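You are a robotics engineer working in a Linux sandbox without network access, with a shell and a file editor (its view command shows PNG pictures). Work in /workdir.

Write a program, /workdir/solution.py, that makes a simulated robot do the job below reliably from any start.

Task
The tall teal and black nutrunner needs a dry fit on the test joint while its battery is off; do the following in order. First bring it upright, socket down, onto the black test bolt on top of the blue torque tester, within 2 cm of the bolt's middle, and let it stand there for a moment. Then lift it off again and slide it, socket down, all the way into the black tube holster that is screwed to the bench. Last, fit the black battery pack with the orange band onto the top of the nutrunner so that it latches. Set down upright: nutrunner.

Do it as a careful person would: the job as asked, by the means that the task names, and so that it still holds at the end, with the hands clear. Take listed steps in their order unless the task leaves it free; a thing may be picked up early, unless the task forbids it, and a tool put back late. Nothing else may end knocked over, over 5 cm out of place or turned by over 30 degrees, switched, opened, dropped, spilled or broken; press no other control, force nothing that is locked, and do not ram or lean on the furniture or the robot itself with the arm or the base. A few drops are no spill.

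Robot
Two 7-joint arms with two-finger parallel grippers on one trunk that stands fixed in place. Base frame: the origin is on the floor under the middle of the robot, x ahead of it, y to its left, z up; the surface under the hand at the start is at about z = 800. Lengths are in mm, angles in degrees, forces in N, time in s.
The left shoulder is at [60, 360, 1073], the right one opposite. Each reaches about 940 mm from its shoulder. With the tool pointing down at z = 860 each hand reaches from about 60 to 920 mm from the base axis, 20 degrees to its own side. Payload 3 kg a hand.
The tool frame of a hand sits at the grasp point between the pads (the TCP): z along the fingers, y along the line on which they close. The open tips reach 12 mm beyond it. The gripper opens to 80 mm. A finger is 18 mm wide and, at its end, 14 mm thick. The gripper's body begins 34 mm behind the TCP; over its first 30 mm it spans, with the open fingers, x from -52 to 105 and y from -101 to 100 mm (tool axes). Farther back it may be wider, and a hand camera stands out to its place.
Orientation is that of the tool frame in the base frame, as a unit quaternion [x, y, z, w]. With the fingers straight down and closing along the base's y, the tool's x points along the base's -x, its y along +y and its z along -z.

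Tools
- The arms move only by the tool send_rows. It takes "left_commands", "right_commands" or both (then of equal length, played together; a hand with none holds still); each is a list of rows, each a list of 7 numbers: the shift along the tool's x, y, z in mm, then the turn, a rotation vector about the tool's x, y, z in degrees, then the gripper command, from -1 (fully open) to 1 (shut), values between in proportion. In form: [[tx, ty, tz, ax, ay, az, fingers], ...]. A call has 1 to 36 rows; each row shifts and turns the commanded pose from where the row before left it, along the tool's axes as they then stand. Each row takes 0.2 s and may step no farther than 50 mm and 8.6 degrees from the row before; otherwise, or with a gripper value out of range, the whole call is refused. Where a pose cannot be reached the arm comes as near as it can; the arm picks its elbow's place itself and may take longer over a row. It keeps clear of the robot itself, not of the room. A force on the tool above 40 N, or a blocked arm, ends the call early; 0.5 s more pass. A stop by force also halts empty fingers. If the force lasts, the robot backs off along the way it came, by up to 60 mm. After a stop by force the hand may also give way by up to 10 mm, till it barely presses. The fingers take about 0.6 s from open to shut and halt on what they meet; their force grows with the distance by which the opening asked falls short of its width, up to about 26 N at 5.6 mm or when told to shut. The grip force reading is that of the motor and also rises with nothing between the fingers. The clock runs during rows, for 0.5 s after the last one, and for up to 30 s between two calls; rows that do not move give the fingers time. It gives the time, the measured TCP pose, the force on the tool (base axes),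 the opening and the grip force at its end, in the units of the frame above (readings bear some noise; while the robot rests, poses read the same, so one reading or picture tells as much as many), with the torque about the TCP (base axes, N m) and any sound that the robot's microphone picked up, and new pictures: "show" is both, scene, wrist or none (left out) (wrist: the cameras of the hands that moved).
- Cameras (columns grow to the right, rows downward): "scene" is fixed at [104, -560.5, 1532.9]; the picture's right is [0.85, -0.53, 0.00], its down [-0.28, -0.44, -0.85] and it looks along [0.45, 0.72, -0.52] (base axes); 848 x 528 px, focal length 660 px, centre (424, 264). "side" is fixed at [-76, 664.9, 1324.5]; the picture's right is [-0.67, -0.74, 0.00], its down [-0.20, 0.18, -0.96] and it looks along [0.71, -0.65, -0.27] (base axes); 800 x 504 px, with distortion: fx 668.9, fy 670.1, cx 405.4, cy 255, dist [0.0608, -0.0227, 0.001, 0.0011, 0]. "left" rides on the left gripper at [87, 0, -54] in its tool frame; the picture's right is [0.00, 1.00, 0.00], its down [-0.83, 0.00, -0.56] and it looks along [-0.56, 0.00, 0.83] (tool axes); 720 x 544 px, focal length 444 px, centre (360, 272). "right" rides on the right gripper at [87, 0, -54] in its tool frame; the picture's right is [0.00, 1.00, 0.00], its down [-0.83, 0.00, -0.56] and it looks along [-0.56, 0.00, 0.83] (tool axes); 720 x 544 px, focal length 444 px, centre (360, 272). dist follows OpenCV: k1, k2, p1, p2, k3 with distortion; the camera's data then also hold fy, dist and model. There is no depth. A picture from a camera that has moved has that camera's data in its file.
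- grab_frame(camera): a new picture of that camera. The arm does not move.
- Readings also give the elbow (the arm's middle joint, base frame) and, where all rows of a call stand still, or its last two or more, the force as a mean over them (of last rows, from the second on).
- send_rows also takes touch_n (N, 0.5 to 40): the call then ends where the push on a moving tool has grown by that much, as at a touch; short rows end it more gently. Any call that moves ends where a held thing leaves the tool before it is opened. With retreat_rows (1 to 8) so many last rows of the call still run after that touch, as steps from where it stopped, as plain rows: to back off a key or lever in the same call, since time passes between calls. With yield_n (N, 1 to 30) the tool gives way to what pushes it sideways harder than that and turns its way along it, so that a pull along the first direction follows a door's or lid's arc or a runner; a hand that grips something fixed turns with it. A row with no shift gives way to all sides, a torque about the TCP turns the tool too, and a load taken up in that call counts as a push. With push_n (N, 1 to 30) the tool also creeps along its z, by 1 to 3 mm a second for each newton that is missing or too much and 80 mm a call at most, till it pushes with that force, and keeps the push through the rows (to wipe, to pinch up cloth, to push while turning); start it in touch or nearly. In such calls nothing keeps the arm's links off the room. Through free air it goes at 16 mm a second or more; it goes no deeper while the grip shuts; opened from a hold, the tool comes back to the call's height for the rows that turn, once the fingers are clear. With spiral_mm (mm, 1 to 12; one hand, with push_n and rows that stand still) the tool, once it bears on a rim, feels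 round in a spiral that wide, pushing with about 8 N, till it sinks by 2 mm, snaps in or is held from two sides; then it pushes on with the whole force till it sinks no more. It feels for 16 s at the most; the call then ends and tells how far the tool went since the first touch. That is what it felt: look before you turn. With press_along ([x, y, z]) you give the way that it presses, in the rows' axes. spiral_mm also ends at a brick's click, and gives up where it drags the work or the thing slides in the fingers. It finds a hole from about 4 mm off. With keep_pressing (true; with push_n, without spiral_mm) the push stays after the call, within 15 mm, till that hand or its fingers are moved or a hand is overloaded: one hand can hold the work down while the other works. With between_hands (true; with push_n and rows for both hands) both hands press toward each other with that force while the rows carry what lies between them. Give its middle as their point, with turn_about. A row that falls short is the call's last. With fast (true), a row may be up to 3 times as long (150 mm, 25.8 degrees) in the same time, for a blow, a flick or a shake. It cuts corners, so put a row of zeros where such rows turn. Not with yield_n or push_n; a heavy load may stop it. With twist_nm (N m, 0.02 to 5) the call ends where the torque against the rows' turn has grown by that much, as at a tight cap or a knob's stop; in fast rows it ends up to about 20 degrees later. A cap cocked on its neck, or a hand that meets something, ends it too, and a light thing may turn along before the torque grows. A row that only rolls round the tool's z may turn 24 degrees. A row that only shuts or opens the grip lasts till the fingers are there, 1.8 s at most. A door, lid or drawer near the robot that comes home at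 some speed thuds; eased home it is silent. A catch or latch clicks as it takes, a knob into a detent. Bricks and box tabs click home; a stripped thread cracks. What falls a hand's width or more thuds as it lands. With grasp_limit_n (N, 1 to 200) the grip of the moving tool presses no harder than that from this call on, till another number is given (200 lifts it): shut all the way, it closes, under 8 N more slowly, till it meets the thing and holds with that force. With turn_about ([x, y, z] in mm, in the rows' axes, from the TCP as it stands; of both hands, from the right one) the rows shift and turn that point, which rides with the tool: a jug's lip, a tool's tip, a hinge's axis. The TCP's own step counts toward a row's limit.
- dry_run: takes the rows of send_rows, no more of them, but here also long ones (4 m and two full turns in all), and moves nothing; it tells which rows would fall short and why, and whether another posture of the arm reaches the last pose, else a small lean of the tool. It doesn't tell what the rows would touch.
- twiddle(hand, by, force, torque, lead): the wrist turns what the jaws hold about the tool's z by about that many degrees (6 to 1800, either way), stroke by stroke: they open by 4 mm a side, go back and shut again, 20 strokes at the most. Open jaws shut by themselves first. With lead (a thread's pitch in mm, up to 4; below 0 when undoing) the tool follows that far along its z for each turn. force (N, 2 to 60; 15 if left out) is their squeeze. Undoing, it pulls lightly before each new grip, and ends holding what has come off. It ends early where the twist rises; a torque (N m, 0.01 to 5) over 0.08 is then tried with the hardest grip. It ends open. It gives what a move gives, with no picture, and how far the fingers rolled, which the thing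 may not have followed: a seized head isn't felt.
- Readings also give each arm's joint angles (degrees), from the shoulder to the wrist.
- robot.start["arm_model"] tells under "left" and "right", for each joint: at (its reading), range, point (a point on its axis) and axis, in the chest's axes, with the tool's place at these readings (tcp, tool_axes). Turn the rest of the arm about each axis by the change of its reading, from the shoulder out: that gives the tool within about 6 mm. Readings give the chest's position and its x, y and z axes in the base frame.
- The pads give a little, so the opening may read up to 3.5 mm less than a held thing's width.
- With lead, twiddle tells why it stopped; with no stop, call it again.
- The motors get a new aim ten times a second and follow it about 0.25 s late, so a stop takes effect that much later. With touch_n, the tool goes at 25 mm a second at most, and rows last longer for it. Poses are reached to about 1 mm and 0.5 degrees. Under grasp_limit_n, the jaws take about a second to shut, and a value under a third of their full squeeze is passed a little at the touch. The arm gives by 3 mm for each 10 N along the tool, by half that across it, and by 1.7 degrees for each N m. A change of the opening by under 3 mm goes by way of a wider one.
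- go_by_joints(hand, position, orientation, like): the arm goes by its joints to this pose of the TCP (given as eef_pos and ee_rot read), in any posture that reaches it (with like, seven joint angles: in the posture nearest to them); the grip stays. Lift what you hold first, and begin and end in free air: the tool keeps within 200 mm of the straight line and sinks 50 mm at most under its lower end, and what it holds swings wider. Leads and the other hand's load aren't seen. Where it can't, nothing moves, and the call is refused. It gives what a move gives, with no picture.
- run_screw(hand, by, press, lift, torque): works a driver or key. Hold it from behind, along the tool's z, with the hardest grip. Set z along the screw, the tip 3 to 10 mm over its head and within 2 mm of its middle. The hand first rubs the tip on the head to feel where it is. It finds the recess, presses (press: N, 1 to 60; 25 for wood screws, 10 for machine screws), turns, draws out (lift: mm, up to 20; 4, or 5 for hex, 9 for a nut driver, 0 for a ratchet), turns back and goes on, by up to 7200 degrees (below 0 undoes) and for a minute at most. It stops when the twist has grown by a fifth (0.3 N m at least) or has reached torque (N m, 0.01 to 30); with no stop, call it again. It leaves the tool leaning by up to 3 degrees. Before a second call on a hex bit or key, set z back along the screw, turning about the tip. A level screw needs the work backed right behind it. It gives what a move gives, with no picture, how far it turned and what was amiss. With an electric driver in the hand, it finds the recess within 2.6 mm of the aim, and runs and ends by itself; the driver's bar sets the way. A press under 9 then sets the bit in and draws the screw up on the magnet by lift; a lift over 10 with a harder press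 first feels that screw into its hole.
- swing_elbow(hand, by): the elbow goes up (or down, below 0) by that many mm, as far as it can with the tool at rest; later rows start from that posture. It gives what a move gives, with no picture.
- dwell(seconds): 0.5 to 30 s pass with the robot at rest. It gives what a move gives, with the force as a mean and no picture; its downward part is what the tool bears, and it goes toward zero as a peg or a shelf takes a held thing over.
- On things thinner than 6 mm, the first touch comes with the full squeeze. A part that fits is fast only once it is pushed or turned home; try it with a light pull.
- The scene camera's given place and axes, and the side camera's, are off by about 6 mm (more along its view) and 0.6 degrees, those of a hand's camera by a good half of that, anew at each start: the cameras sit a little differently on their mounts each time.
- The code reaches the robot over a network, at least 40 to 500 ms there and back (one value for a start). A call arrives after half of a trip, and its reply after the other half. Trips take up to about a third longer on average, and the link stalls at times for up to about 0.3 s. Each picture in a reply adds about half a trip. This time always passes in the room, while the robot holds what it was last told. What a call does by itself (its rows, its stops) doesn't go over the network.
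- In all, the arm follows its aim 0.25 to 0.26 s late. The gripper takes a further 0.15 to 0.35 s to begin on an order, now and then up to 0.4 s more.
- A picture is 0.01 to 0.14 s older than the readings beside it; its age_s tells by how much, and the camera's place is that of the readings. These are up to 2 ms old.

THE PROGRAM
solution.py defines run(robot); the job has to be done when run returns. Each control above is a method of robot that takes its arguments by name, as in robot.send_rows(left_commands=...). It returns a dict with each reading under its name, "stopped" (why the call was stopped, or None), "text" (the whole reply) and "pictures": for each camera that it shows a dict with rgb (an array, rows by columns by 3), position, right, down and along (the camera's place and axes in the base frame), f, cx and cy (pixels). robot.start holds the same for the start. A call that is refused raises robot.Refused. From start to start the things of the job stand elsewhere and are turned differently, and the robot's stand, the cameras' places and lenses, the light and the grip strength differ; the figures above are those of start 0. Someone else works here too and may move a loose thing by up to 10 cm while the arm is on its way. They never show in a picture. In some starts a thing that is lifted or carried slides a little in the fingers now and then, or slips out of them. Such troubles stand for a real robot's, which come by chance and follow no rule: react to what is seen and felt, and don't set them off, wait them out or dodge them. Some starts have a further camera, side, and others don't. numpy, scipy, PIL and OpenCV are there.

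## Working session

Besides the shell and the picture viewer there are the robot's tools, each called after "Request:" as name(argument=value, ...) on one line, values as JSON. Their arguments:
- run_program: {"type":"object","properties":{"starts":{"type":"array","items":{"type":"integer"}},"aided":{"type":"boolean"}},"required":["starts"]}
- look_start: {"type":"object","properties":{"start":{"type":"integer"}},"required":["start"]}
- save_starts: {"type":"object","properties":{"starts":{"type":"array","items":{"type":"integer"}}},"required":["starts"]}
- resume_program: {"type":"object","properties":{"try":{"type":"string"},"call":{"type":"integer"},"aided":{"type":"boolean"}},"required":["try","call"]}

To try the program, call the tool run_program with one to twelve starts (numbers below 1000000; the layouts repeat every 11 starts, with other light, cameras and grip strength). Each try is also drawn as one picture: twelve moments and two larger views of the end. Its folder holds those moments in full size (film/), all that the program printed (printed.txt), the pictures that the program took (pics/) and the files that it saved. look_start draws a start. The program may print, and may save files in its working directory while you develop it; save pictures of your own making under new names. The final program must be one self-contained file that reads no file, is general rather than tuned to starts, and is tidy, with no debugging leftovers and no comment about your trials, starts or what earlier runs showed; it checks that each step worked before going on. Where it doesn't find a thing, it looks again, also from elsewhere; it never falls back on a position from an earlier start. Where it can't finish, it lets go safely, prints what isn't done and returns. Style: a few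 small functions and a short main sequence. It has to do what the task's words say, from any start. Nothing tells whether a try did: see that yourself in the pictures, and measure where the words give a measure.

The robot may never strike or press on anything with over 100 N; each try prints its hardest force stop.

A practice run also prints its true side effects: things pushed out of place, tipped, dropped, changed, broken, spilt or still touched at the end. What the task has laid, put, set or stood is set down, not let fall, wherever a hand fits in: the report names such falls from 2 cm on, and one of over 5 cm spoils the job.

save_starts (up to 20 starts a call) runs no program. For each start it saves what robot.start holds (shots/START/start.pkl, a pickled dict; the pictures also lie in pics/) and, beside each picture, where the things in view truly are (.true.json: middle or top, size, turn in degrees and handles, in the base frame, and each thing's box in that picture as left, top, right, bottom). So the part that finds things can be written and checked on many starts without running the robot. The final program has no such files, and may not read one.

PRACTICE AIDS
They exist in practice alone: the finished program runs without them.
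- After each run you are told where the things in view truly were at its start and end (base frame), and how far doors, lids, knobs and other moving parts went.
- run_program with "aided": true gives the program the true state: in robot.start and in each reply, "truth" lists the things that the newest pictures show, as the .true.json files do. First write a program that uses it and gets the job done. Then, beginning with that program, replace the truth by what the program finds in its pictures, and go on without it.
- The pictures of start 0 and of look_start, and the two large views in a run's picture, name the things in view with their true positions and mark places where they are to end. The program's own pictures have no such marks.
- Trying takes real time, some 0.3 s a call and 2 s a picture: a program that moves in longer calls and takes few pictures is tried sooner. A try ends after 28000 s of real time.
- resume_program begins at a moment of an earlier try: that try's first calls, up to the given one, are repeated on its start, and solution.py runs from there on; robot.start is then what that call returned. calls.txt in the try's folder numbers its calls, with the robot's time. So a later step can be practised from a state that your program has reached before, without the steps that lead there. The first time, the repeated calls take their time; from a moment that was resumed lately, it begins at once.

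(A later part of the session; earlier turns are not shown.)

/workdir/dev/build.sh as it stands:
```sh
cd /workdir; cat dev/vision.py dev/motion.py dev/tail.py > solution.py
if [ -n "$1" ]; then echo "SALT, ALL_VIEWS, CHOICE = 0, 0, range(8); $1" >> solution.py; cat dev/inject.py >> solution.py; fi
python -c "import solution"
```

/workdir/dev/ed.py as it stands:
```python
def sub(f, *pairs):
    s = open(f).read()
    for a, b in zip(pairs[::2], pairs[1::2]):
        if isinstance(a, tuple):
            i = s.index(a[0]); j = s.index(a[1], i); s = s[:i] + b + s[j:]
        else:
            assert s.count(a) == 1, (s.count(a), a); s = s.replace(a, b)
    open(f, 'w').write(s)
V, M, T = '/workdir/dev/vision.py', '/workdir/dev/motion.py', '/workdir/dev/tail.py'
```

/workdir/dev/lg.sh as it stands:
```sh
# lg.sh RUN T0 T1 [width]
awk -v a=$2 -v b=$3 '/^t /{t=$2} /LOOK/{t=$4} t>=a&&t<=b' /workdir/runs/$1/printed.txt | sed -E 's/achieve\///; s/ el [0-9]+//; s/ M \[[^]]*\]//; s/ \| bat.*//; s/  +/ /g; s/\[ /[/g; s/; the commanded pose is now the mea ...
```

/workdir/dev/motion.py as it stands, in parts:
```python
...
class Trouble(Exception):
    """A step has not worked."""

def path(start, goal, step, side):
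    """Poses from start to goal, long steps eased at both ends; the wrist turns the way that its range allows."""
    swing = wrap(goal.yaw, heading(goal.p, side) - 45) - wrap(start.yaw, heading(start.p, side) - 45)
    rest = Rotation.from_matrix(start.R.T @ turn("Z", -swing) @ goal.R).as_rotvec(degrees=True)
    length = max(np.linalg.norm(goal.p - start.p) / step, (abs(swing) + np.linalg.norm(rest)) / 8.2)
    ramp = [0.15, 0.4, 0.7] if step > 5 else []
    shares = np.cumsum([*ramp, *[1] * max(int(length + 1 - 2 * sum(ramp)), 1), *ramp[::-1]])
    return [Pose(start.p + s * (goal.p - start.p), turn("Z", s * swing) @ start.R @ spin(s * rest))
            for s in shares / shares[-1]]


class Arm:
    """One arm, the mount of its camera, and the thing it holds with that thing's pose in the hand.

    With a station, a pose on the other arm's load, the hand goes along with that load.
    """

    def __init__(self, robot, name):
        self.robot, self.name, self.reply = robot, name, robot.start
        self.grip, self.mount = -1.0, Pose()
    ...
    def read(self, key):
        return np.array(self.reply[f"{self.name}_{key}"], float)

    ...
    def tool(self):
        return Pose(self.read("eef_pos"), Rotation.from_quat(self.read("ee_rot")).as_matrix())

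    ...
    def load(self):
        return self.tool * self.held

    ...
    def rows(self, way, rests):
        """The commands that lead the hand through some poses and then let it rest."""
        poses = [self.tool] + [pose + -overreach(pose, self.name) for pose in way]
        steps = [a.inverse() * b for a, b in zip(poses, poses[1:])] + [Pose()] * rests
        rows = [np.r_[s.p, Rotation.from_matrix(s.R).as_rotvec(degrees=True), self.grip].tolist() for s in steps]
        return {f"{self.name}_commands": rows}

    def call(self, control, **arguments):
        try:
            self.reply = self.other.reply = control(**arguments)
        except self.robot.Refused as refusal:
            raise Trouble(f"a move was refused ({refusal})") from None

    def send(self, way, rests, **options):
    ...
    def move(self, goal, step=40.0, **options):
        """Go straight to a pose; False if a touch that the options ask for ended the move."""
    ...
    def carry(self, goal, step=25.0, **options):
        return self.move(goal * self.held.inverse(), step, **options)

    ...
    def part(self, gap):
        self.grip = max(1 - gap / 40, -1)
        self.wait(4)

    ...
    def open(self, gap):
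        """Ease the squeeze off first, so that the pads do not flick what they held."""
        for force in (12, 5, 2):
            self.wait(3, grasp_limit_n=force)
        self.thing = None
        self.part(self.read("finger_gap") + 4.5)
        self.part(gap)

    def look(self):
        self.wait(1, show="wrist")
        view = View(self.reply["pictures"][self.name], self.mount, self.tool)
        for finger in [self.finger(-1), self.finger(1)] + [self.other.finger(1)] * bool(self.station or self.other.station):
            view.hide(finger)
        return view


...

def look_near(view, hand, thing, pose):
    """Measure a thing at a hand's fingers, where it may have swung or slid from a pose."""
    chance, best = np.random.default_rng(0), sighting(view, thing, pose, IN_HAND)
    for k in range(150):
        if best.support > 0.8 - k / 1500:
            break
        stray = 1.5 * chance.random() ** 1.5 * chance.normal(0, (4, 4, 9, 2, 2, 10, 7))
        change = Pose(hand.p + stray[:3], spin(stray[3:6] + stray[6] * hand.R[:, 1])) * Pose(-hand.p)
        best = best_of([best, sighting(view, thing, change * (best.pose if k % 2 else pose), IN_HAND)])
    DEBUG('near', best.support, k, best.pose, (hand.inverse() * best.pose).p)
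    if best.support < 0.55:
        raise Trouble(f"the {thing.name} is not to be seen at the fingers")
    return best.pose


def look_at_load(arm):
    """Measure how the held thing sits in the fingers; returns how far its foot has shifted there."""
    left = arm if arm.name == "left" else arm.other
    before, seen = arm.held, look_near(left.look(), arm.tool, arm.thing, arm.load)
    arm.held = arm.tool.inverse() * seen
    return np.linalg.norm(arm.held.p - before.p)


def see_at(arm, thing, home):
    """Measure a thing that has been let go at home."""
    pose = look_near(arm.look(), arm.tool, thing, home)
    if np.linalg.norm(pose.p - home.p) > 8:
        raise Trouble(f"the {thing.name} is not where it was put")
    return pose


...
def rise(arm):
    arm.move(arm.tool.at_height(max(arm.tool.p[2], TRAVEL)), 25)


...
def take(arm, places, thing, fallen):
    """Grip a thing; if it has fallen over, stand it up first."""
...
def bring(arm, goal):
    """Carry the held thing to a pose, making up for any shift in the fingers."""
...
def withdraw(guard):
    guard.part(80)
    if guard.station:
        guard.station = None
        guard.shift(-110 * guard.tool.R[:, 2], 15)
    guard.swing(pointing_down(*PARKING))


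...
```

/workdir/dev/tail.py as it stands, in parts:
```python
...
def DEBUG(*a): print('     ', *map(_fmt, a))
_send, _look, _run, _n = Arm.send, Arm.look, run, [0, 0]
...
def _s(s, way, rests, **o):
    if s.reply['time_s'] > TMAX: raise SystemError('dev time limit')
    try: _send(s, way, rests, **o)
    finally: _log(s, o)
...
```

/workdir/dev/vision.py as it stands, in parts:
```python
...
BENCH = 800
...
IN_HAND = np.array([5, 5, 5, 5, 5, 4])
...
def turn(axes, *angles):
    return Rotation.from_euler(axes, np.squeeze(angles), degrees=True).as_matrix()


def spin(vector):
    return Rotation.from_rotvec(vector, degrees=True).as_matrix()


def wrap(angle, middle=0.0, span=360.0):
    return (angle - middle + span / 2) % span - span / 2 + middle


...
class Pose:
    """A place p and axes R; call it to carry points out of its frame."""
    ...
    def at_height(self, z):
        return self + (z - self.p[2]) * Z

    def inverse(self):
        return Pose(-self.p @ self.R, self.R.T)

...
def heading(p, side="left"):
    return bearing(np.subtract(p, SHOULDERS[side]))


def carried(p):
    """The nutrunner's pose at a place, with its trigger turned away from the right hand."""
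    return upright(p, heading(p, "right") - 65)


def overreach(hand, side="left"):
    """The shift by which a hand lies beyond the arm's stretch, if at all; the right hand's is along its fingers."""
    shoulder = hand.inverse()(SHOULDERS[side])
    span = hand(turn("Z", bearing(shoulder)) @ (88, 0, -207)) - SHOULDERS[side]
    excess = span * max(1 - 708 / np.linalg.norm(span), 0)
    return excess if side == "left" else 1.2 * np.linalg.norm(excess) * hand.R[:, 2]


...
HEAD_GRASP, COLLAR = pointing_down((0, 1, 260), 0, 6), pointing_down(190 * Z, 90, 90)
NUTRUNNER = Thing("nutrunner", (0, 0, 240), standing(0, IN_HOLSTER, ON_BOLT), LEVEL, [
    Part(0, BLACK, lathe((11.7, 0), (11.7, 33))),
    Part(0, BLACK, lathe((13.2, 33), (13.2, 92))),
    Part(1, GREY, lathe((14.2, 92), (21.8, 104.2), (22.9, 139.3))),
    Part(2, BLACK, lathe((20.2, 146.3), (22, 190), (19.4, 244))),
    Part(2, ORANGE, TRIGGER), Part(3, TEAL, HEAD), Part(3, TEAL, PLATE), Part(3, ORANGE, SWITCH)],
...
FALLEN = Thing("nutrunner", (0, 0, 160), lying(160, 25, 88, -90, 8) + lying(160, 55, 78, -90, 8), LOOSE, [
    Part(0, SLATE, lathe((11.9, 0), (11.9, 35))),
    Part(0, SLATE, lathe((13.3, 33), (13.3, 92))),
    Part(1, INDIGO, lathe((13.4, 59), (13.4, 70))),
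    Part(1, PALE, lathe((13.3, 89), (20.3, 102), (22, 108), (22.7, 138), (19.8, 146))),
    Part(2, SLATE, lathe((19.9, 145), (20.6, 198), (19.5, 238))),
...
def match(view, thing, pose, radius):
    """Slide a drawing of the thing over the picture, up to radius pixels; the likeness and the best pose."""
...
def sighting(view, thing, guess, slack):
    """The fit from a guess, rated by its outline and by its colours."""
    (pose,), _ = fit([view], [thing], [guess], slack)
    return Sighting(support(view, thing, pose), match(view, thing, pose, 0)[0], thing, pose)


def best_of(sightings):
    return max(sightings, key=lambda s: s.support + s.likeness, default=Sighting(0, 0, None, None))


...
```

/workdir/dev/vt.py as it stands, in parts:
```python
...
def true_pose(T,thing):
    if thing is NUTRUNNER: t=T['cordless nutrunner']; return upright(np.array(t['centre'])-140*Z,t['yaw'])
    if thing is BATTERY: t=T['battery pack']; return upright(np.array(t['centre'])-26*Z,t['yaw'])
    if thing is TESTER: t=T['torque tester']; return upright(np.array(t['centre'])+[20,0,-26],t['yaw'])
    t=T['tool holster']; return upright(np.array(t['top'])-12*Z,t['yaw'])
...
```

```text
                                                                                                                                                                                                                                                                                                                                                                                                                                                                                                                                                                                                                                                                                                                                                                                                                                                                                                                                                                                                                                                                                                                                                                                                                                                           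                                                                                                                                                                                                                                                                                                                                                                                                                                                                                                                                                                                                                                                                                                                                                                                                                                                                                                                                                                                                                                                                                                                                                                                                                                                                                                                                RETURNED

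start 26: the program ran to its end; ended at 912 s after 275 calls; force stops 1, the hardest at 40 N; side effects: none; picture: runs/041_start26/film.png
truly, at the start (base frame, mm): cordless nutrunner middle [399.0, 296.0, 940.0], turned -179.0 degrees; torque tester middle [680.0, 125.0, 826.0], turned -90.0 degrees; tool holster top [720.0, 270.0, 812.0], turned -90.0 degrees; direction switch middle [369.0, 302.0, 1062.0], slid to 0.0 (shut 0.0, open 12.0); nutrunner trigger middle [399.0, 269.0, 1000.0], slid to -0.0 (shut 0.0, open 6.0); pallet switch middle [675.0, 455.0, 882.0], turned to 0.0 degrees (shut 0.0, open 90.0); slide switch middle [675.0, 545.0, 882.0], turned to 0.0 degrees (shut 0.0, open 90.0); emergency stop button middle [770.0, 440.0, 898.0], slid to 0.0 (shut 0.0, open 8.0)
truly, at the end (base frame, mm): cordless nutrunner middle [512.0, 101.0, 825.0], turned -6.0 degrees; torque tester middle [680.0, 125.0, 826.0], turned -90.0 degrees; tool holster top [720.0, 270.0, 812.0], turned -90.0 degrees; seat pan middle [729.0, -510.0, 843.0], turned -90.0 degrees; left nest clamp middle [705.0, -269.0, 882.0], turned to 0.0 degrees (shut 0.0, open 100.0); direction switch middle [555.0, 220.0, 828.0], slid to 11.8 (shut 0.0, open 12.0); test bolt middle [700.0, 125.0, 856.0], turned to 0.0 degrees (shut 0.0, open 790.0); flange bolt middle [645.0, 5.0, 826.0], turned -90.0 degrees; right nest clamp middle [705.0, -751.0, 882.0], turned to 0.0 degrees (shut 0.0, open 100.0); flange bolt middle [680.0, 5.0, 826.0], turned -21.0 degrees; flange bolt middle [645.0, -40.0, 826.0], turned -67.0 degrees; flange bolt middle [715.0, 5.0, 826.0], turned 48.0 degrees; flange bolt middle [680.0, -40.0, 826.0], turned 2.0 degrees; battery pack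 middle [480.0, -100.0, 826.0], turned -90.0 degrees; flange bolt middle [645.0, -85.0, 826.0], turned -44.0 degrees; bolt tray middle [680.0, -40.0, 818.0], turned -90.0 degrees
truly, parts that move: direction switch slides from 0 (shut) to 12 (open) mm: 0 at the start, 0 to 12 on the way, 11.8 at the end; nutrunner trigger slides from 0 (shut) to 6 (open) mm: -0 at the start, -0 to 4.9 on the way, 4.9 at the end; pallet switch turns from 0 (shut) to 90 (open) degrees: 0 at the start, 0 to 0 on the way, 0 at the end; slide switch turns from 0 (shut) to 90 (open) degrees: 0 at the start, 0 to 0 on the way, 0 at the end; emergency stop button slides from 0 (shut) to 8 (open) mm: 0 at the start, 0 to 0 on the way, 0 at the end; left nest clamp turns from 0 (shut) to 100 (open) degrees: 0 at the start, 0 to 0 on the way, 0 at the end; right nest clamp turns from 0 (shut) to 100 (open) degrees: 0 at the start, 0 to 0 on the way, 0 at the end; test bolt turns from 0 (shut) to 790 (open) degrees: 0 at the start, 0 to 0 on the way, 0 at the end
                                                                                                                                                                                                                                                                                                                                                                                                                                                                                                                                                                                                                                                                                                                                                                                                                                                                                                                                                                                                                                                                                                                                                                                                                                                                                                                                                                                                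                                                                                                                                                                                                                                                                                                                                                                                                                                                                                                                                                                                                                                                                                                                                                                                                                                                                                                                                                                                                                                                                                                                                                                CRASH SystemError('dev time limit')

start 27: the program ran to its end; ended at 335 s after 134 calls; force stops 0; side effects: none; picture: runs/041_start27/film.png
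truly, at the start (base frame, mm): cordless nutrunner middle [582.0, 83.0, 940.0], turned 170.0 degrees; torque tester middle [730.0, 125.0, 826.0], turned -90.0 degrees; tool holster top [770.0, 270.0, 812.0], turned -90.0 degrees; direction switch middle [554.0, 94.0, 1062.0], slid to 0.0 (shut 0.0, open 12.0); nutrunner trigger middle [577.0, 56.0, 1000.0], slid to -0.0 (shut 0.0, open 6.0); left nest clamp middle [755.0, -270.0, 882.0], turned to 0.0 degrees (shut 0.0, open 100.0); battery pack middle [530.0, -100.0, 826.0], turned -90.0 degrees; flange bolt middle [695.0, -85.0, 826.0], turned -44.0 degrees; alignment pin middle [695.0, -165.0, 827.0], turned -90.0 degrees; alignment pin middle [695.0, -200.0, 827.0], turned -70.0 degrees; flange bolt middle [730.0, -85.0, 826.0], turned 25.0 degrees; flange bolt middle [695.0, -40.0, 826.0], turned -67.0 degrees; flange bolt middle [730.0, -40.0, 826.0], turned 2.0 degrees; flange bolt middle [695.0, 5.0, 826.0], turned -90.0 degrees
truly, at the end (base frame, mm): cordless nutrunner middle [771.0, 270.0, 954.0], turned -23.0 degrees; torque tester middle [730.0, 125.0, 826.0], turned -90.0 degrees; tool holster top [770.0, 270.0, 812.0], turned -90.0 degrees; battery pack middle [774.0, 270.0, 1120.0], turned -24.0 degrees; direction switch middle [798.0, 253.0, 1076.0], slid to 0.3 (shut 0.0, open 12.0); nutrunner trigger middle [783.0, 295.0, 1014.0], slid to -0.0 (shut 0.0, open 6.0); seat pan middle [779.0, -510.0, 843.0], turned -90.0 degrees; pallet switch middle [725.0, 455.0, 882.0], turned to 0.0 degrees (shut 0.0, open 90.0); right nest clamp middle [755.0, -751.0, 882.0], turned to 0.0 degrees (shut 0.0, open 100.0); test bolt middle [750.0, 125.0, 856.0], turned to -0.0 degrees (shut 0.0, open 790.0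); emergency stop button middle [820.0, 440.0, 898.0], slid to 0.0 (shut 0.0, open 8.0); alignment pin middle [695.0, -200.0, 827.0], turned -70.0 degrees
truly, parts that move: direction switch slides from 0 (shut) to 12 (open) mm: 0 at the start, 0 to 0.3 on the way, 0.3 at the end; nutrunner trigger slides from 0 (shut) to 6 (open) mm: -0 at the start, -0 to -0 on the way, -0 at the end; left nest clamp turns from 0 (shut) to 100 (open) degrees: 0 at the start, 0 to 0 on the way, 0 at the end; right nest clamp turns from 0 (shut) to 100 (open) degrees: 0 at the start, 0 to 0 on the way, 0 at the end; test bolt turns from 0 (shut) to 790 (open) degrees: 0 at the start, 0 to 0 on the way, -0 at the end; pallet switch turns from 0 (shut) to 90 (open) degrees: 0 at the start, 0 to 0 on the way, 0 at the end; emergency stop button slides from 0 (shut) to 8 (open) mm: 0 at the start, 0 to 0 on the way, 0 at the end; scanner trigger slides from 0 (shut) to 4 (open) mm: -0 at the start, -0 to -0 on the way, -0 at the end
                                                                                                                                                                                                                                                                                                                                                                                                                                                                                                                                                                                                                                                                                                                                                                                                                                                                                                                                                                                                                                                                                                                                                                                                                                                                                                                                                                                                                       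                                                                                                                                                                                                                                                                                                                                                                                                                                                                                                                                                                                                                                                                                                                                                                                                                                                                                                                                                                                                                                                                                                                                                                    RETURNED

start 29: the program ran to its end; ended at 447 s after 185 calls; force stops 0; side effects: none; picture: runs/041_start29/film.png
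truly, at the start (base frame, mm): cordless nutrunner middle [444.0, 192.0, 940.0], turned -100.0 degrees; torque tester middle [680.0, 75.0, 826.0], turned -90.0 degrees; tool holster top [720.0, 220.0, 812.0], turned -90.0 degrees; direction switch middle [433.0, 164.0, 1062.0], slid to 0.0 (shut 0.0, open 12.0); nutrunner trigger middle [471.0, 187.0, 1000.0], slid to -0.0 (shut 0.0, open 6.0); pallet switch middle [675.0, 405.0, 882.0], turned to 0.0 degrees (shut 0.0, open 90.0)
truly, at the end (base frame, mm): cordless nutrunner middle [721.0, 221.0, 955.0], turned -23.0 degrees; torque tester middle [680.0, 75.0, 826.0], turned -90.0 degrees; tool holster top [720.0, 220.0, 812.0], turned -90.0 degrees; battery pack middle [722.0, 223.0, 1121.0], turned -23.0 degrees; direction switch middle [747.0, 206.0, 1077.0], slid to 0.3 (shut 0.0, open 12.0); nutrunner trigger middle [732.0, 247.0, 1014.0], slid to -0.0 (shut 0.0, open 6.0); left nest clamp middle [705.0, -320.0, 882.0], turned to 0.0 degrees (shut 0.0, open 100.0); seat pan middle [729.0, -560.0, 843.0], turned -90.0 degrees; alignment pin middle [645.0, -250.0, 827.0], turned -70.0 degrees; pallet switch middle [675.0, 405.0, 882.0], turned to 0.0 degrees (shut 0.0, open 90.0); alignment pin middle [645.0, -215.0, 827.0], turned -90.0 degrees; emergency stop button middle [770.0, 390.0, 898.0], slid to 0.0 (shut 0.0, open 8.0); test bolt middle [700.0, 75.0, 856.0], turned to 0.0 degrees (shut 0.0, open 790.0); right nest clamp middle [705.0, -801.0, 882.0], turned to 0.0 degrees (shut 0.0, open 100.0)
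truly, parts that move: direction switch slides from 0 (shut) to 12 (open) mm: 0 at the start, 0 to 0.3 on the way, 0.3 at the end; nutrunner trigger slides from 0 (shut) to 6 (open) mm: -0 at the start, -0 to -0 on the way, -0 at the end; pallet switch turns from 0 (shut) to 90 (open) degrees: 0 at the start, 0 to 0 on the way, 0 at the end; left nest clamp turns from 0 (shut) to 100 (open) degrees: 0 at the start, 0 to 0 on the way, 0 at the end; right nest clamp turns from 0 (shut) to 100 (open) degrees: 0 at the start, 0 to 0 on the way, 0 at the end; test bolt turns from 0 (shut) to 790 (open) degrees: 0 at the start, 0 to 0 on the way, 0 at the end; emergency stop button slides from 0 (shut) to 8 (open) mm: 0 at the start, 0 to 0 on the way, 0 at the end; scanner trigger slides from 0 (shut) to 4 (open) mm: -0 at the start, -0 to -0 on the way, -0 at the end
                                                                                                                                                                                                                                                                                                                                                                                                                                                                                                                                                                                                                                                                                                                                                                                                                                                                                                                                                                                                                                                                                                                                                                                                                                                                                                                                                                                                                                                                                                                                                                                   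                                                                                                                                                                                                                                                                                                                                                                                                                                                                                                                                                                                                                                                                                                                                                                                                                                                                                                                                                                                                        RETURNED
```

```bash
cd /workdir; python dev/brief.py 041 700
```

```text
== 041_start19 RETURNED ['355.4'] hold62 p-1 hold61 p-2 p0 hold49 SNAP
== 041_start20 CRASH SystemError('dev time limit') ['902.1'] hold62 [97s #7] Trouble: a move was refused (row 1 steps farther SLIP clear_hand/put_down/bring/c down touch240 hold39 down hold65 swing down hold61 SLIP dry_fit/rise/move [547s #26] N slipped out of the left hand. down hold62 p-1 hold61 p-2 p0
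== 041_start21 RETURNED ['379.7'] hold62 p-1 hold61 p-2 p0 hold50 SNAP
== 041_start22 RETURNED ['386.3'] hold61 p6 p6 p0 p0 hold62 p-7 p-1 hold49 SNAP
== 041_start23 RETURNED ['317.2'] hold62 p0 hold61 p-1 p0 hold49 SNAP
== 041_start24 RETURNED ['386.5'] hold61 p-1 hold62 p32 p32 p-2 p10 p-2 hold50 SNAP
== 041_start25 RETURNED ['363.4'] hold61 p5 p6 p6 p0 hold62 p-8 p0 hold50 SNAP
== 041_start26 CRASH SystemError('dev time limit') ['912.1'] hold61 [86s #6] left hand did not get where it was sent. hold39 SLIP dry_fit/take/put_down/move [188s #11] N slipped out of the left hand. hold39 down hold39 down touch488 hold39 SLIP dry_fit/take/put_down/move [534s #26] N slipped out of the left hand. hold39 down touch715 hold39 SLIP dry_fit/take/put_down/move [761s #37] N slipped out of the left hand. touch828 hold39 SLIP dry_fit/take/put_down/move [874s #44] N slipped out of the left hand.
== 041_start27 RETURNED ['334.9'] hold61 p0 hold62 p-8 p-2 hold49 SNAP
== 041_start29 RETURNED ['447.0'] hold62 SLIP dry_fit/bring/carry/move [80s #6] N slipped out of the left hand. down hold61 p0 hold62 p-2 p0 hold50 SNAP
```

```bash
cd /workdir; sh dev/lg.sh 041_start20 84 135 330; echo; sh dev/lg.sh 041_start26 74 112 330
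```

```text
t 87.2 dry_fit/post_guard/move [544.8 340.7 991.1] yaw 81 F [0. -0.2 0.3] gap 80.0 0.1 [46 48 7 79 134 43 -149]
t 89.3 post_guard/part/wait [544.9 340.7 991.1] yaw 81 F [-0.1 0. 0.1] gap 46.1 0.0 [46 48 7 79 134 43 -149]
t 92.2 dry_fit/rise/move [543.4 341.4 1172.6] yaw -9 F [-3.9 0.7 -8.5] gap 64.5 42.0 | other F [4. -0.1 1.6] gap 46.4 [47 39 8 78 128 36 -139]
t 96.6 bring/carry/move [749.6 126.9 1162.9] yaw -29 F [-1.9 2.5 -7.6] gap 64.4 42.0 | other F [2.9 -2.2 0.2] gap 46.4 [32 38 0 81 132 39 -140]
 LOOK 7 t 97.7 dry_fit/bring/look_at_load | cor [766.0, 138.0, 1034.0] -29.0 9
 near 0.57 149 [796.2 134.6 918.9] yaw -6.6 tilt 12.3 [-10.3 26.2 246.9]
t 97.7 bring/carry/move [749.6 126.9 1162.8] yaw -29 F [-2. 2.8 -8.2] gap 64.4 41.8 | other F [2. -2.9 -0.9] gap 46.4 [32 38 0 81 132 39 -140]
Trouble: a move was refused (row 1 steps farther than a row can; nothing moved).
t 97.7 clear_hand/put_down/move [749.6 126.9 1162.8] yaw -29 F [-2. 2.8 -8.2] gap 64.4 41.8 | other F [2. -2.9 -0.9] gap 46.4 [32 38 0 81 132 39 -140]
t 105.8 withdraw/part/wait [750.8 127.7 1087.8] yaw 60 F [0.3 -0.5 -0.3] gap 80.2 0.1 [32 38 0 81 132 39 -140]
t 109.3 withdraw/shift/move [694.7 30.8 1088.8] yaw 60 F [-0.3 -0. 0.1] gap 80.2 0.0 [27 21 -1 108 133 50 -145]
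t 111.5 clear_hand/withdraw [559.1 -480.2 1130.3] yaw 15 F [-0.2 0.7 -0.5] gap 80.2 0.1 [0 -21 -23 151 129 49 -150]
t 114.2 clear_hand/put_down/move [749.4 125.1 1163.4] yaw -30 F [-0.3 -0.2 -8.3] gap 64.4 42.1 
t 118.5 clear_hand/put_down/move [567.1 137.1 1163. ] yaw -60 F [0. 0.1 -8.5] gap 64.4 41.0 
t 121.9 clear_hand/put_down/move [569.9 135.2 1078. ] yaw -60 F [2.2 0.2 4.5] gap 64.2 41.6 
t 124.6 clear_hand/bring/carry/move [576. 137.4 1078.1] yaw -60 F [1.6 0.2 6.4] gap 64.2 41.3 
 LOOK 8 t 125.7 put_down/bring/look_at_load | cor [585.0, 137.0, 940.0] -61.0 10
 near 0.56 149 [594.9 122.6 824.8] yaw -63.2 tilt 4.4 [-41. 31.7 249.1]
t 134.2 clear_hand/bring/carry/move [567.5 143.9 1079.4] yaw -34 F [1.8 -0.2 -0.3] gap 64.0 40.7 

t 77.1 dry_fit/post_guard/move [393.8 243.4 989.5] yaw 87 F [-0. 0.1 -0.1] gap 79.9 0.1 [37 24 18 120 138 57 -162]
t 80.3 dry_fit/post_guard/move [399.1 297. 990.9] yaw 87 F [-0.1 0. 0.1] gap 79.9 0.1 [41 31 18 109 139 51 -162]
t 82.1 post_guard/part/wait [399.1 297. 990.9] yaw 88 F [-0.1 0.1 0.1] gap 45.9 0.2 [41 31 18 109 139 51 -162]
t 84.7 dry_fit/rise/move [396.8 297.9 1170.5] yaw -2 F [-0.2 -0.1 -8.2] gap 61.8 39.6 | other F [-0.4 -0.5 -0.6] gap 45.9 [40 20 20 108 136 43 -152]
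t 86.5 bring/carry/move [466. 258.6 1170.4] yaw -8 F [1.5 0.1 -1.1] gap 66.4 0.1 STOP ['stops so far: 1, the hardest at 40 N', 'stopped in row 7 (right hand): the force on the tool passed its limit at 40 N (the readings are from after the stop)'] | other F [1.6 -2.7 -4. ] gap 47.2 [37 20 17 109 134 43 -150]
Trouble: the left hand did not get where it was sent.
t 89.0 clear_hand/put_down/move [463.6 259.4 1175.9] yaw -8 F [-0.2 0.2 -0.1] gap 0.0 27.3 ['stops so far: 1, the hardest at 40 N'] | other F [-0.1 -0.4 -8.5] gap 47.1 [37 19 17 108 134 44 -149]
t 91.0 catch/hold/wait [464.5 258.9 1108.7] yaw 82 F [0. -0. -8.4] gap 47.2 39.5 ['stops so far: 1, the hardest at 40 N'] [37 19 17 108 134 44 -150]
t 93.4 catch/shift/move [462.8 259.1 1201. ] yaw -8 F [0.1 -0.2 -0.1] gap 0.0 27.0 ['stops so far: 1, the hardest at 40 N'] 
t 95.6 catch/part/wait [463.3 259.3 1200.7] yaw -8 F [0.1 -0. -0.1] gap 79.5 0.2 ['stops so far: 1, the hardest at 40 N'] 
t 98.0 catch/put_down/move [463.7 259.3 1143.5] yaw 82 F [-0.3 -0.2 -8.4] gap 47.2 39.0 ['stops so far: 1, the hardest at 40 N'] | other F [0.2 -0.2 0.7] gap 79.5 [37 16 17 107 132 41 -146]
t 100.8 catch/put_down/move [515.6 144.5 1142. ] yaw 73 F [0.2 -0.2 -2.5] gap 47.1 39.7 ['stops so far: 1, the hardest at 40 N'] | other F [-0.5 -0.7 -0.4] gap 79.5 [30 6 13 120 136 46 -147]
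t 103.4 catch/put_down/move [514.3 143.8 1053.5] yaw 73 F [-0.2 0.2 -2.2] gap 47.1 39.9 ['stops so far: 1, the hardest at 40 N'] | other F [0. -0.6 0.1] gap 79.5 [30 14 12 123 140 53 -156]
t 105.8 clear_hand/catch/bring/carry/move [513.8 143.3 1052.9] yaw 73 F [0.1 0.1 -2.4] gap 47.1 39.6 ['stops so far: 1, the hardest at 40 N'] | other F [-0.9 -0.3 1.2] gap 79.5 [30 14 12 123 140 54 -157]
 LOOK 7 t 106.6 clear_hand/put_down/bring/look_at_load | cor [514.0, 144.0, 957.0] -8.0 0
 near 0.82 4 [514.2 144.7 816.8] yaw -7.9 tilt 0.3 [236.1 0.8 0.4]
t 106.6 clear_hand/catch/bring/carry/move [513.8 143.3 1052.9] yaw 73 F [-0.2 -0.6 -2.5] gap 47.1 40.0 ['stops so far: 1, the hardest at 40 N'] | other F [-0.5 -0.9 -0.6] gap 79.5 [30 14 12 123 140 54 -157]
t 106.6 clear_hand/put_down/shift/move [513.8 143.3 1052.9] yaw 73 F [-0.2 -0.6 -2.5] gap 47.1 40.0 ['stops so far: 1, the hardest at 40 N'] | other F [-0.5 -0.9 -0.6] gap 79.5 [30 14 12 123 140 54 -157]
t 108.9 withdraw/part/wait [513.8 143. 1054.9] yaw 73 F [-0. -0.1 -5.6] gap 80.4 0.1 ['heard: click', 'stops so far: 1, the hardest at 40 N'] [30 14 12 123 140 53 -157]
```

```bash
cd /workdir; cat > dev/near.py <<'E'
exec(open('/workdir/dev/vt.py').read())
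builtins.VERB=False
def about(pose,pivot,vec): return Pose(pivot, spin(vec)) * (pose + -pivot)
def near(view, pivot, thing, pose, sig=(4,4,8,7,7,9), K=300, stop=.8, slope=2000, pw=1.5, gain=1.5, slack=IN_HAND, pre=1):
    chance, best = np.random.default_rng(0), sighting(view, thing, pose, slack)
    for k in range(K):
        if best.support > stop - k / slope: break
        G=[Pose(pivot + s[:3], spin(s[3:])) * ((best.pose if k % 2 else pose) + -pivot) for s in gain * chance.random() ** (pw if k%2 else .5) * chance.normal(0, sig,(pre,6))]
        g=max(G,key=lambda g:match(view,thing,g,0)[0]) if pre>1 else G[0]
        best = best_of([best, sighting(view, thing, g, slack)])
    return best.support,k+1,best.pose
if __name__=='__main__':
  F=[f for r in ('038_start3','039_start15','041_start20','041_start29','040_start1','040_start2') for f in sorted(glob.glob(f'/workdir/runs/{r}/shot_*.pkl'))]
  V=[v for v in map(load,F) if ('look_at_load' in v.where or 'stands_free' in v.where) and 'battery' not in v.where and 'cordless nutrunner' in v.T and v.T['cordless nutrunner']['tilt']<12 and 'take' not in v.where]
  for arg in sys.argv[1:]:
   rng=np.random.default_rng(1); N=[]; bad=[]; t0=time.time(); o=eval(f'dict({arg})'); th=NUTRUNNER
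   for v in V:
    tp=true_pose(v.T,NUTRUNNER); t=v.T['cordless nutrunner']
    g=about(tp,tp(250*Z),rng.normal(0,(5,5,7)))+rng.normal((0,0,6),(4,3,5))
    if t['tilt']>6 and v.held: g=v.tool*HEAD_GRASP.inverse()
    s,n,p=near(v,g(250*Z),th,g,**o); N.append(n)
    if abs(p.tilt-t['tilt'])>.9 or abs(wrap(p.yaw-t['yaw']))>5: bad.append(f'{s:.2f}/{p.tilt:.0f}/{t["tilt"]}')
    elif t['tilt']>6: print('ok',round(s,2),n,(v.tool.inverse()*p).p)
   print(arg,len(bad),'of',len(V),round(np.mean(N)),round((time.time()-t0)/len(V),1),*bad)
E
(python dev/near.py "" "pre=4" "slack=np.array([10,10,10,10,10,6])" & python dev/near.py "gain=1" "slack=np.array([3,3,4,8,8,3])" "stop=.84,slope=1500"; wait)
```

```text
ok 0.83 44 [ 10.7   34.29 267.54]
ok 0.91 33 [ -1.85  41.49 273.84]
ok 0.88 7 [-28.17  40.22 273.06]
 8 of 76 43 1.7 0.71/8/0 0.71/9/0 0.77/2/0 0.77/2/0 0.54/11/0 0.78/3/1 0.77/2/0 0.73/8/0
ok 0.84 37 [ 10.66  34.46 268.08]
ok 0.88 8 [ -1.97  41.52 273.49]
ok 0.83 19 [-28.22  40.2  272.27]
pre=4 3 of 76 24 1.2 0.69/12/0 0.78/2/0 0.78/3/1
ok 0.83 33 [ 10.67  34.44 267.99]
ok 0.91 33 [ -1.85  41.51 273.85]
slack=np.array([10,10,10,10,10,6]) 9 of 76 47 1.7 0.69/8/0 0.66/10/0 0.67/7/0 0.78/2/0 0.70/9/9 0.72/5/0 0.78/3/1 0.80/2/0 0.67/10/0
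ok 0.83 13 [ 10.68  34.34 267.73]
ok 0.89 29 [ -1.83  41.51 273.83]
ok 0.89 11 [-28.14  40.21 273.02]
gain=1 4 of 76 33 1.2 0.67/4/1 0.77/2/0 0.70/5/0 0.68/11/1
ok 0.81 44 [ 10.74  34.22 267.34]
ok 0.89 79 [ -1.85  41.49 273.81]
ok 0.88 43 [-28.17  40.22 273.1 ]
slack=np.array([3,3,4,8,8,3]) 9 of 76 43 1.6 0.67/10/0 0.78/2/0 0.78/2/0 0.56/11/0 0.79/3/1 0.79/2/1 0.76/2/0 0.69/7/0 0.79/2/0
ok 0.83 44 [ 10.7   34.29 267.54]
ok 0.91 33 [ -1.85  41.49 273.84]
ok 0.88 7 [-28.17  40.22 273.06]
stop=.84,slope=1500 5 of 76 49 1.7 0.71/8/0 0.71/9/0 0.77/2/0 0.54/11/0 0.73/8/0
```

```bash
cd /workdir; cat > /tmp/e.py <<'E'
import sys; sys.path.insert(0,'/workdir/dev')
from ed import *
sub(M, ('def look_near', "def look_at_load"), '''def look_near(view, thing, pose):
    """Measure a thing at the fingers, where it may have slid or turned from a pose."""
    chance, pivot, best = np.random.default_rng(0), pose(thing.anchor), sighting(view, thing, pose, IN_HAND)
    for k in range(250):
        if best.support > 0.81 - k / 2000:
            break
        start, spread = (best.pose, chance.random() ** 1.5) if k % 2 else (pose, chance.random() ** 0.5)
        guesses = [Pose(pivot + d[:3], spin(d[3:])) * (start + -pivot) for d in chance.normal(0, spread * SLIDE, (4, 6))]
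        guess = max(guesses, key=lambda guess: match(view, thing, guess, 0)[0])
        best = best_of([best, sighting(view, thing, guess, IN_HAND)])
    DEBUG('near', best.support, k, best.pose)
    if best.support < 0.6:
        raise Trouble(f"the {thing.name} is not to be seen at the fingers")
    return best.pose


''', 'look_near(left.look(), arm.tool, arm.thing, arm.load)', 'look_near(left.look(), arm.thing, arm.load)',
'    arm.held = arm.tool.inverse() * seen\n', "    arm.held = arm.tool.inverse() * seen\n    DEBUG('held', arm.held.p, np.linalg.norm(arm.held.p - before.p))\n",
'look_near(arm.look(), arm.tool, thing, home)', 'look_near(arm.look(), thing, home)',
('def path(', 'class Arm'), '''def line(start, goal, side):
    """The poses from start to goal by the share of the way, and how far they turn, as the wrist's range allows."""
    swing = wrap(goal.yaw, heading(goal.p, side) - 45) - wrap(start.yaw, heading(start.p, side) - 45)
    rest = Rotation.from_matrix(start.R.T @ turn("Z", -swing) @ goal.R).as_rotvec(degrees=True)
    return (lambda s: Pose(start.p + s * (goal.p - start.p), turn("Z", s * swing) @ start.R @ spin(s * rest)),
            abs(swing) + np.linalg.norm(rest))


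''')
E
sed -n '/^class Arm/,/    def shift/p' dev/motion.py | head -5 >/dev/null; grep -h -B1 "near" runs/04[01]*/printed.txt | grep -A1 "LOOK.*battery" | grep near | awk '{print $2}' | sort | uniq -c | head -8
```

```text
      1 0.85
      2 0.95
      7 0.96
     19 0.97
     13 0.98
      7 0.99
      5 1.00
```

```bash
cd /workdir; python - <<'E'
s=open('/tmp/e.py').read()
i=s.index("('def path(', 'class Arm')")
s=s[:i]+'''('def path(', 'class Arm'), \'\'\'class Line:
    """A hand's straight way to a pose; call it with a share of the way. The wrist turns as its range allows."""

    def __init__(self, arm, goal):
        before, after = (wrap(pose.yaw, heading(pose.p, arm.name) - 45) for pose in (arm.tool, goal))
        self.start, self.shift, self.yaw = arm.tool, goal.p - arm.tool.p, after - before
        self.rest = Pose(R=arm.tool.R.T @ turn("Z", -self.yaw) @ goal.R).rotation

    def __call__(self, share):
        return Pose(self.start.p + share * self.shift, turn("Z", share * self.yaw) @ self.start.R @ spin(share * self.rest))

    def steps(self, step):
        return max(np.linalg.norm(self.shift) / step, (abs(self.yaw) + np.linalg.norm(self.rest)) / 8.2)


\'\'\',
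('    def rows(self', '    def call('), \'\'\'    def rows(self, way):
        """The commands that lead the hand through some poses."""
        steps = [a.inverse() * b for a, b in zip([self.tool, *way], way)]
        return {f"{self.name}_commands": [np.r_[step.p, step.rotation, self.grip].round(4).tolist() for step in steps]}

\'\'\',
('    def send(self', '        self.snapped |='), \'\'\'    def send(self, **arguments):
        self.call(self.robot.send_rows, **arguments)
\'\'\',
('        way = path(', '        if "out of reach"'), \'\'\'        lines, commands = {self: Line(self, goal)}, {}
        if self.thing and self.other.station:
            lines[self.other] = Line(self.other, goal * self.held * self.other.station)
        steps, ramp = max(line.steps(step) for line in lines.values()), [0.15, 0.4, 0.7] * (step > 5)
        if steps > 30:
            return self.move(lines[self](0.5), step, **options) and self.move(goal, step, **options)
        shares = np.cumsum([*ramp, *[1] * max(int(steps + 1 - 2 * sum(ramp)), 1), *ramp[::-1], 0, 0])
        for arm, line in lines.items():
            commands |= arm.rows([pose + -overreach(pose, arm.name) for pose in map(line, shares / shares[-1])])
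        self.send(**commands, **options)
\'\'\',
'self.send([], rows, **options)', 'self.send(**self.rows([self.tool] * rows), **options)',
('def post_guard', 'def withdraw'), \'\'\'def post(guard, collar):
    """Put the right hand's fingers loosely round the nutrunner, so that its head cannot fall through."""
    try:
        guard.swing(collar * Pose(-110 * Z) + 20 * Z)
    except Trouble:
        return print("The right hand cannot get at the nutrunner; the left one carries it alone.")
    guard.station = COLLAR
    guard.move(collar * Pose(-55 * Z), 25)
    guard.move(collar, 8)
    guard.part(46)


\'\'\',
'def stands_free', \'\'\'def lift_nutrunner(arm, places):
    """Grip the nutrunner, turn it where it stands, and lift it with the right hand as a guard."""
    take(arm, places, NUTRUNNER, FALLEN)
    if abs(wrap(arm.load.yaw - carried(arm.load.p).yaw)) > 4:
        arm.carry(carried(arm.load.p))
    look_at_load(arm)
    post(arm.other, arm.load * COLLAR)
    bring(arm, arm.load.at_height(BENCH + 110))


def stands_free\'\'\',
\'\'\'    take(arm, places, NUTRUNNER, FALLEN)
    post_guard(arm)
    rise(arm)
    bring\'\'\', \'\'\'    lift_nutrunner(arm, places)
    bring\'\'\',
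\'\'\'    take(arm, places, NUTRUNNER, FALLEN)
    post_guard(arm)
    rise(arm)
    look_at_load(arm)
\'\'\', \'\'\'    lift_nutrunner(arm, places)
\'\'\',
\'\'\'    withdraw(arm.other)
    rise(arm)
    arm.robot.dwell\'\'\', \'\'\'    withdraw(arm.other)
    arm.part(80)
    rise(arm)
    arm.robot.dwell\'\'\')
sub(V, 'MOUNT = np', 'SLIDE = np.array([5, 5, 10, 8, 8, 10])\\nMOUNT = np', \'\'\'    @property
    def yaw\'\'\', \'\'\'    @property
    def rotation(self):
        return Rotation.from_matrix(self.R).as_rotvec(degrees=True)

    @property
    def yaw\'\'\')
sub(T, 'def _s(s, way, rests, **o)', 'def _s(s, **o)', '_send(s, way, rests, **o)', '_send(s, **o)', "'pic', 'Pic'", "'pic', 'Pic', 'stops so far'", "TMAX = 900", "TMAX = 1100",
"def run(robot):\\n", \'\'\'_find = find
def find(*a):
    r = _find(*a)
    if r[0] is FALLEN and not RECOVER: raise SystemError('fallen')
    return r
RECOVER = 0
def run(robot):
\'\'\')
'''
open('/tmp/e.py','w').write(s)
E
python /tmp/e.py && sh dev/build.sh
```

```text
(no output)
```

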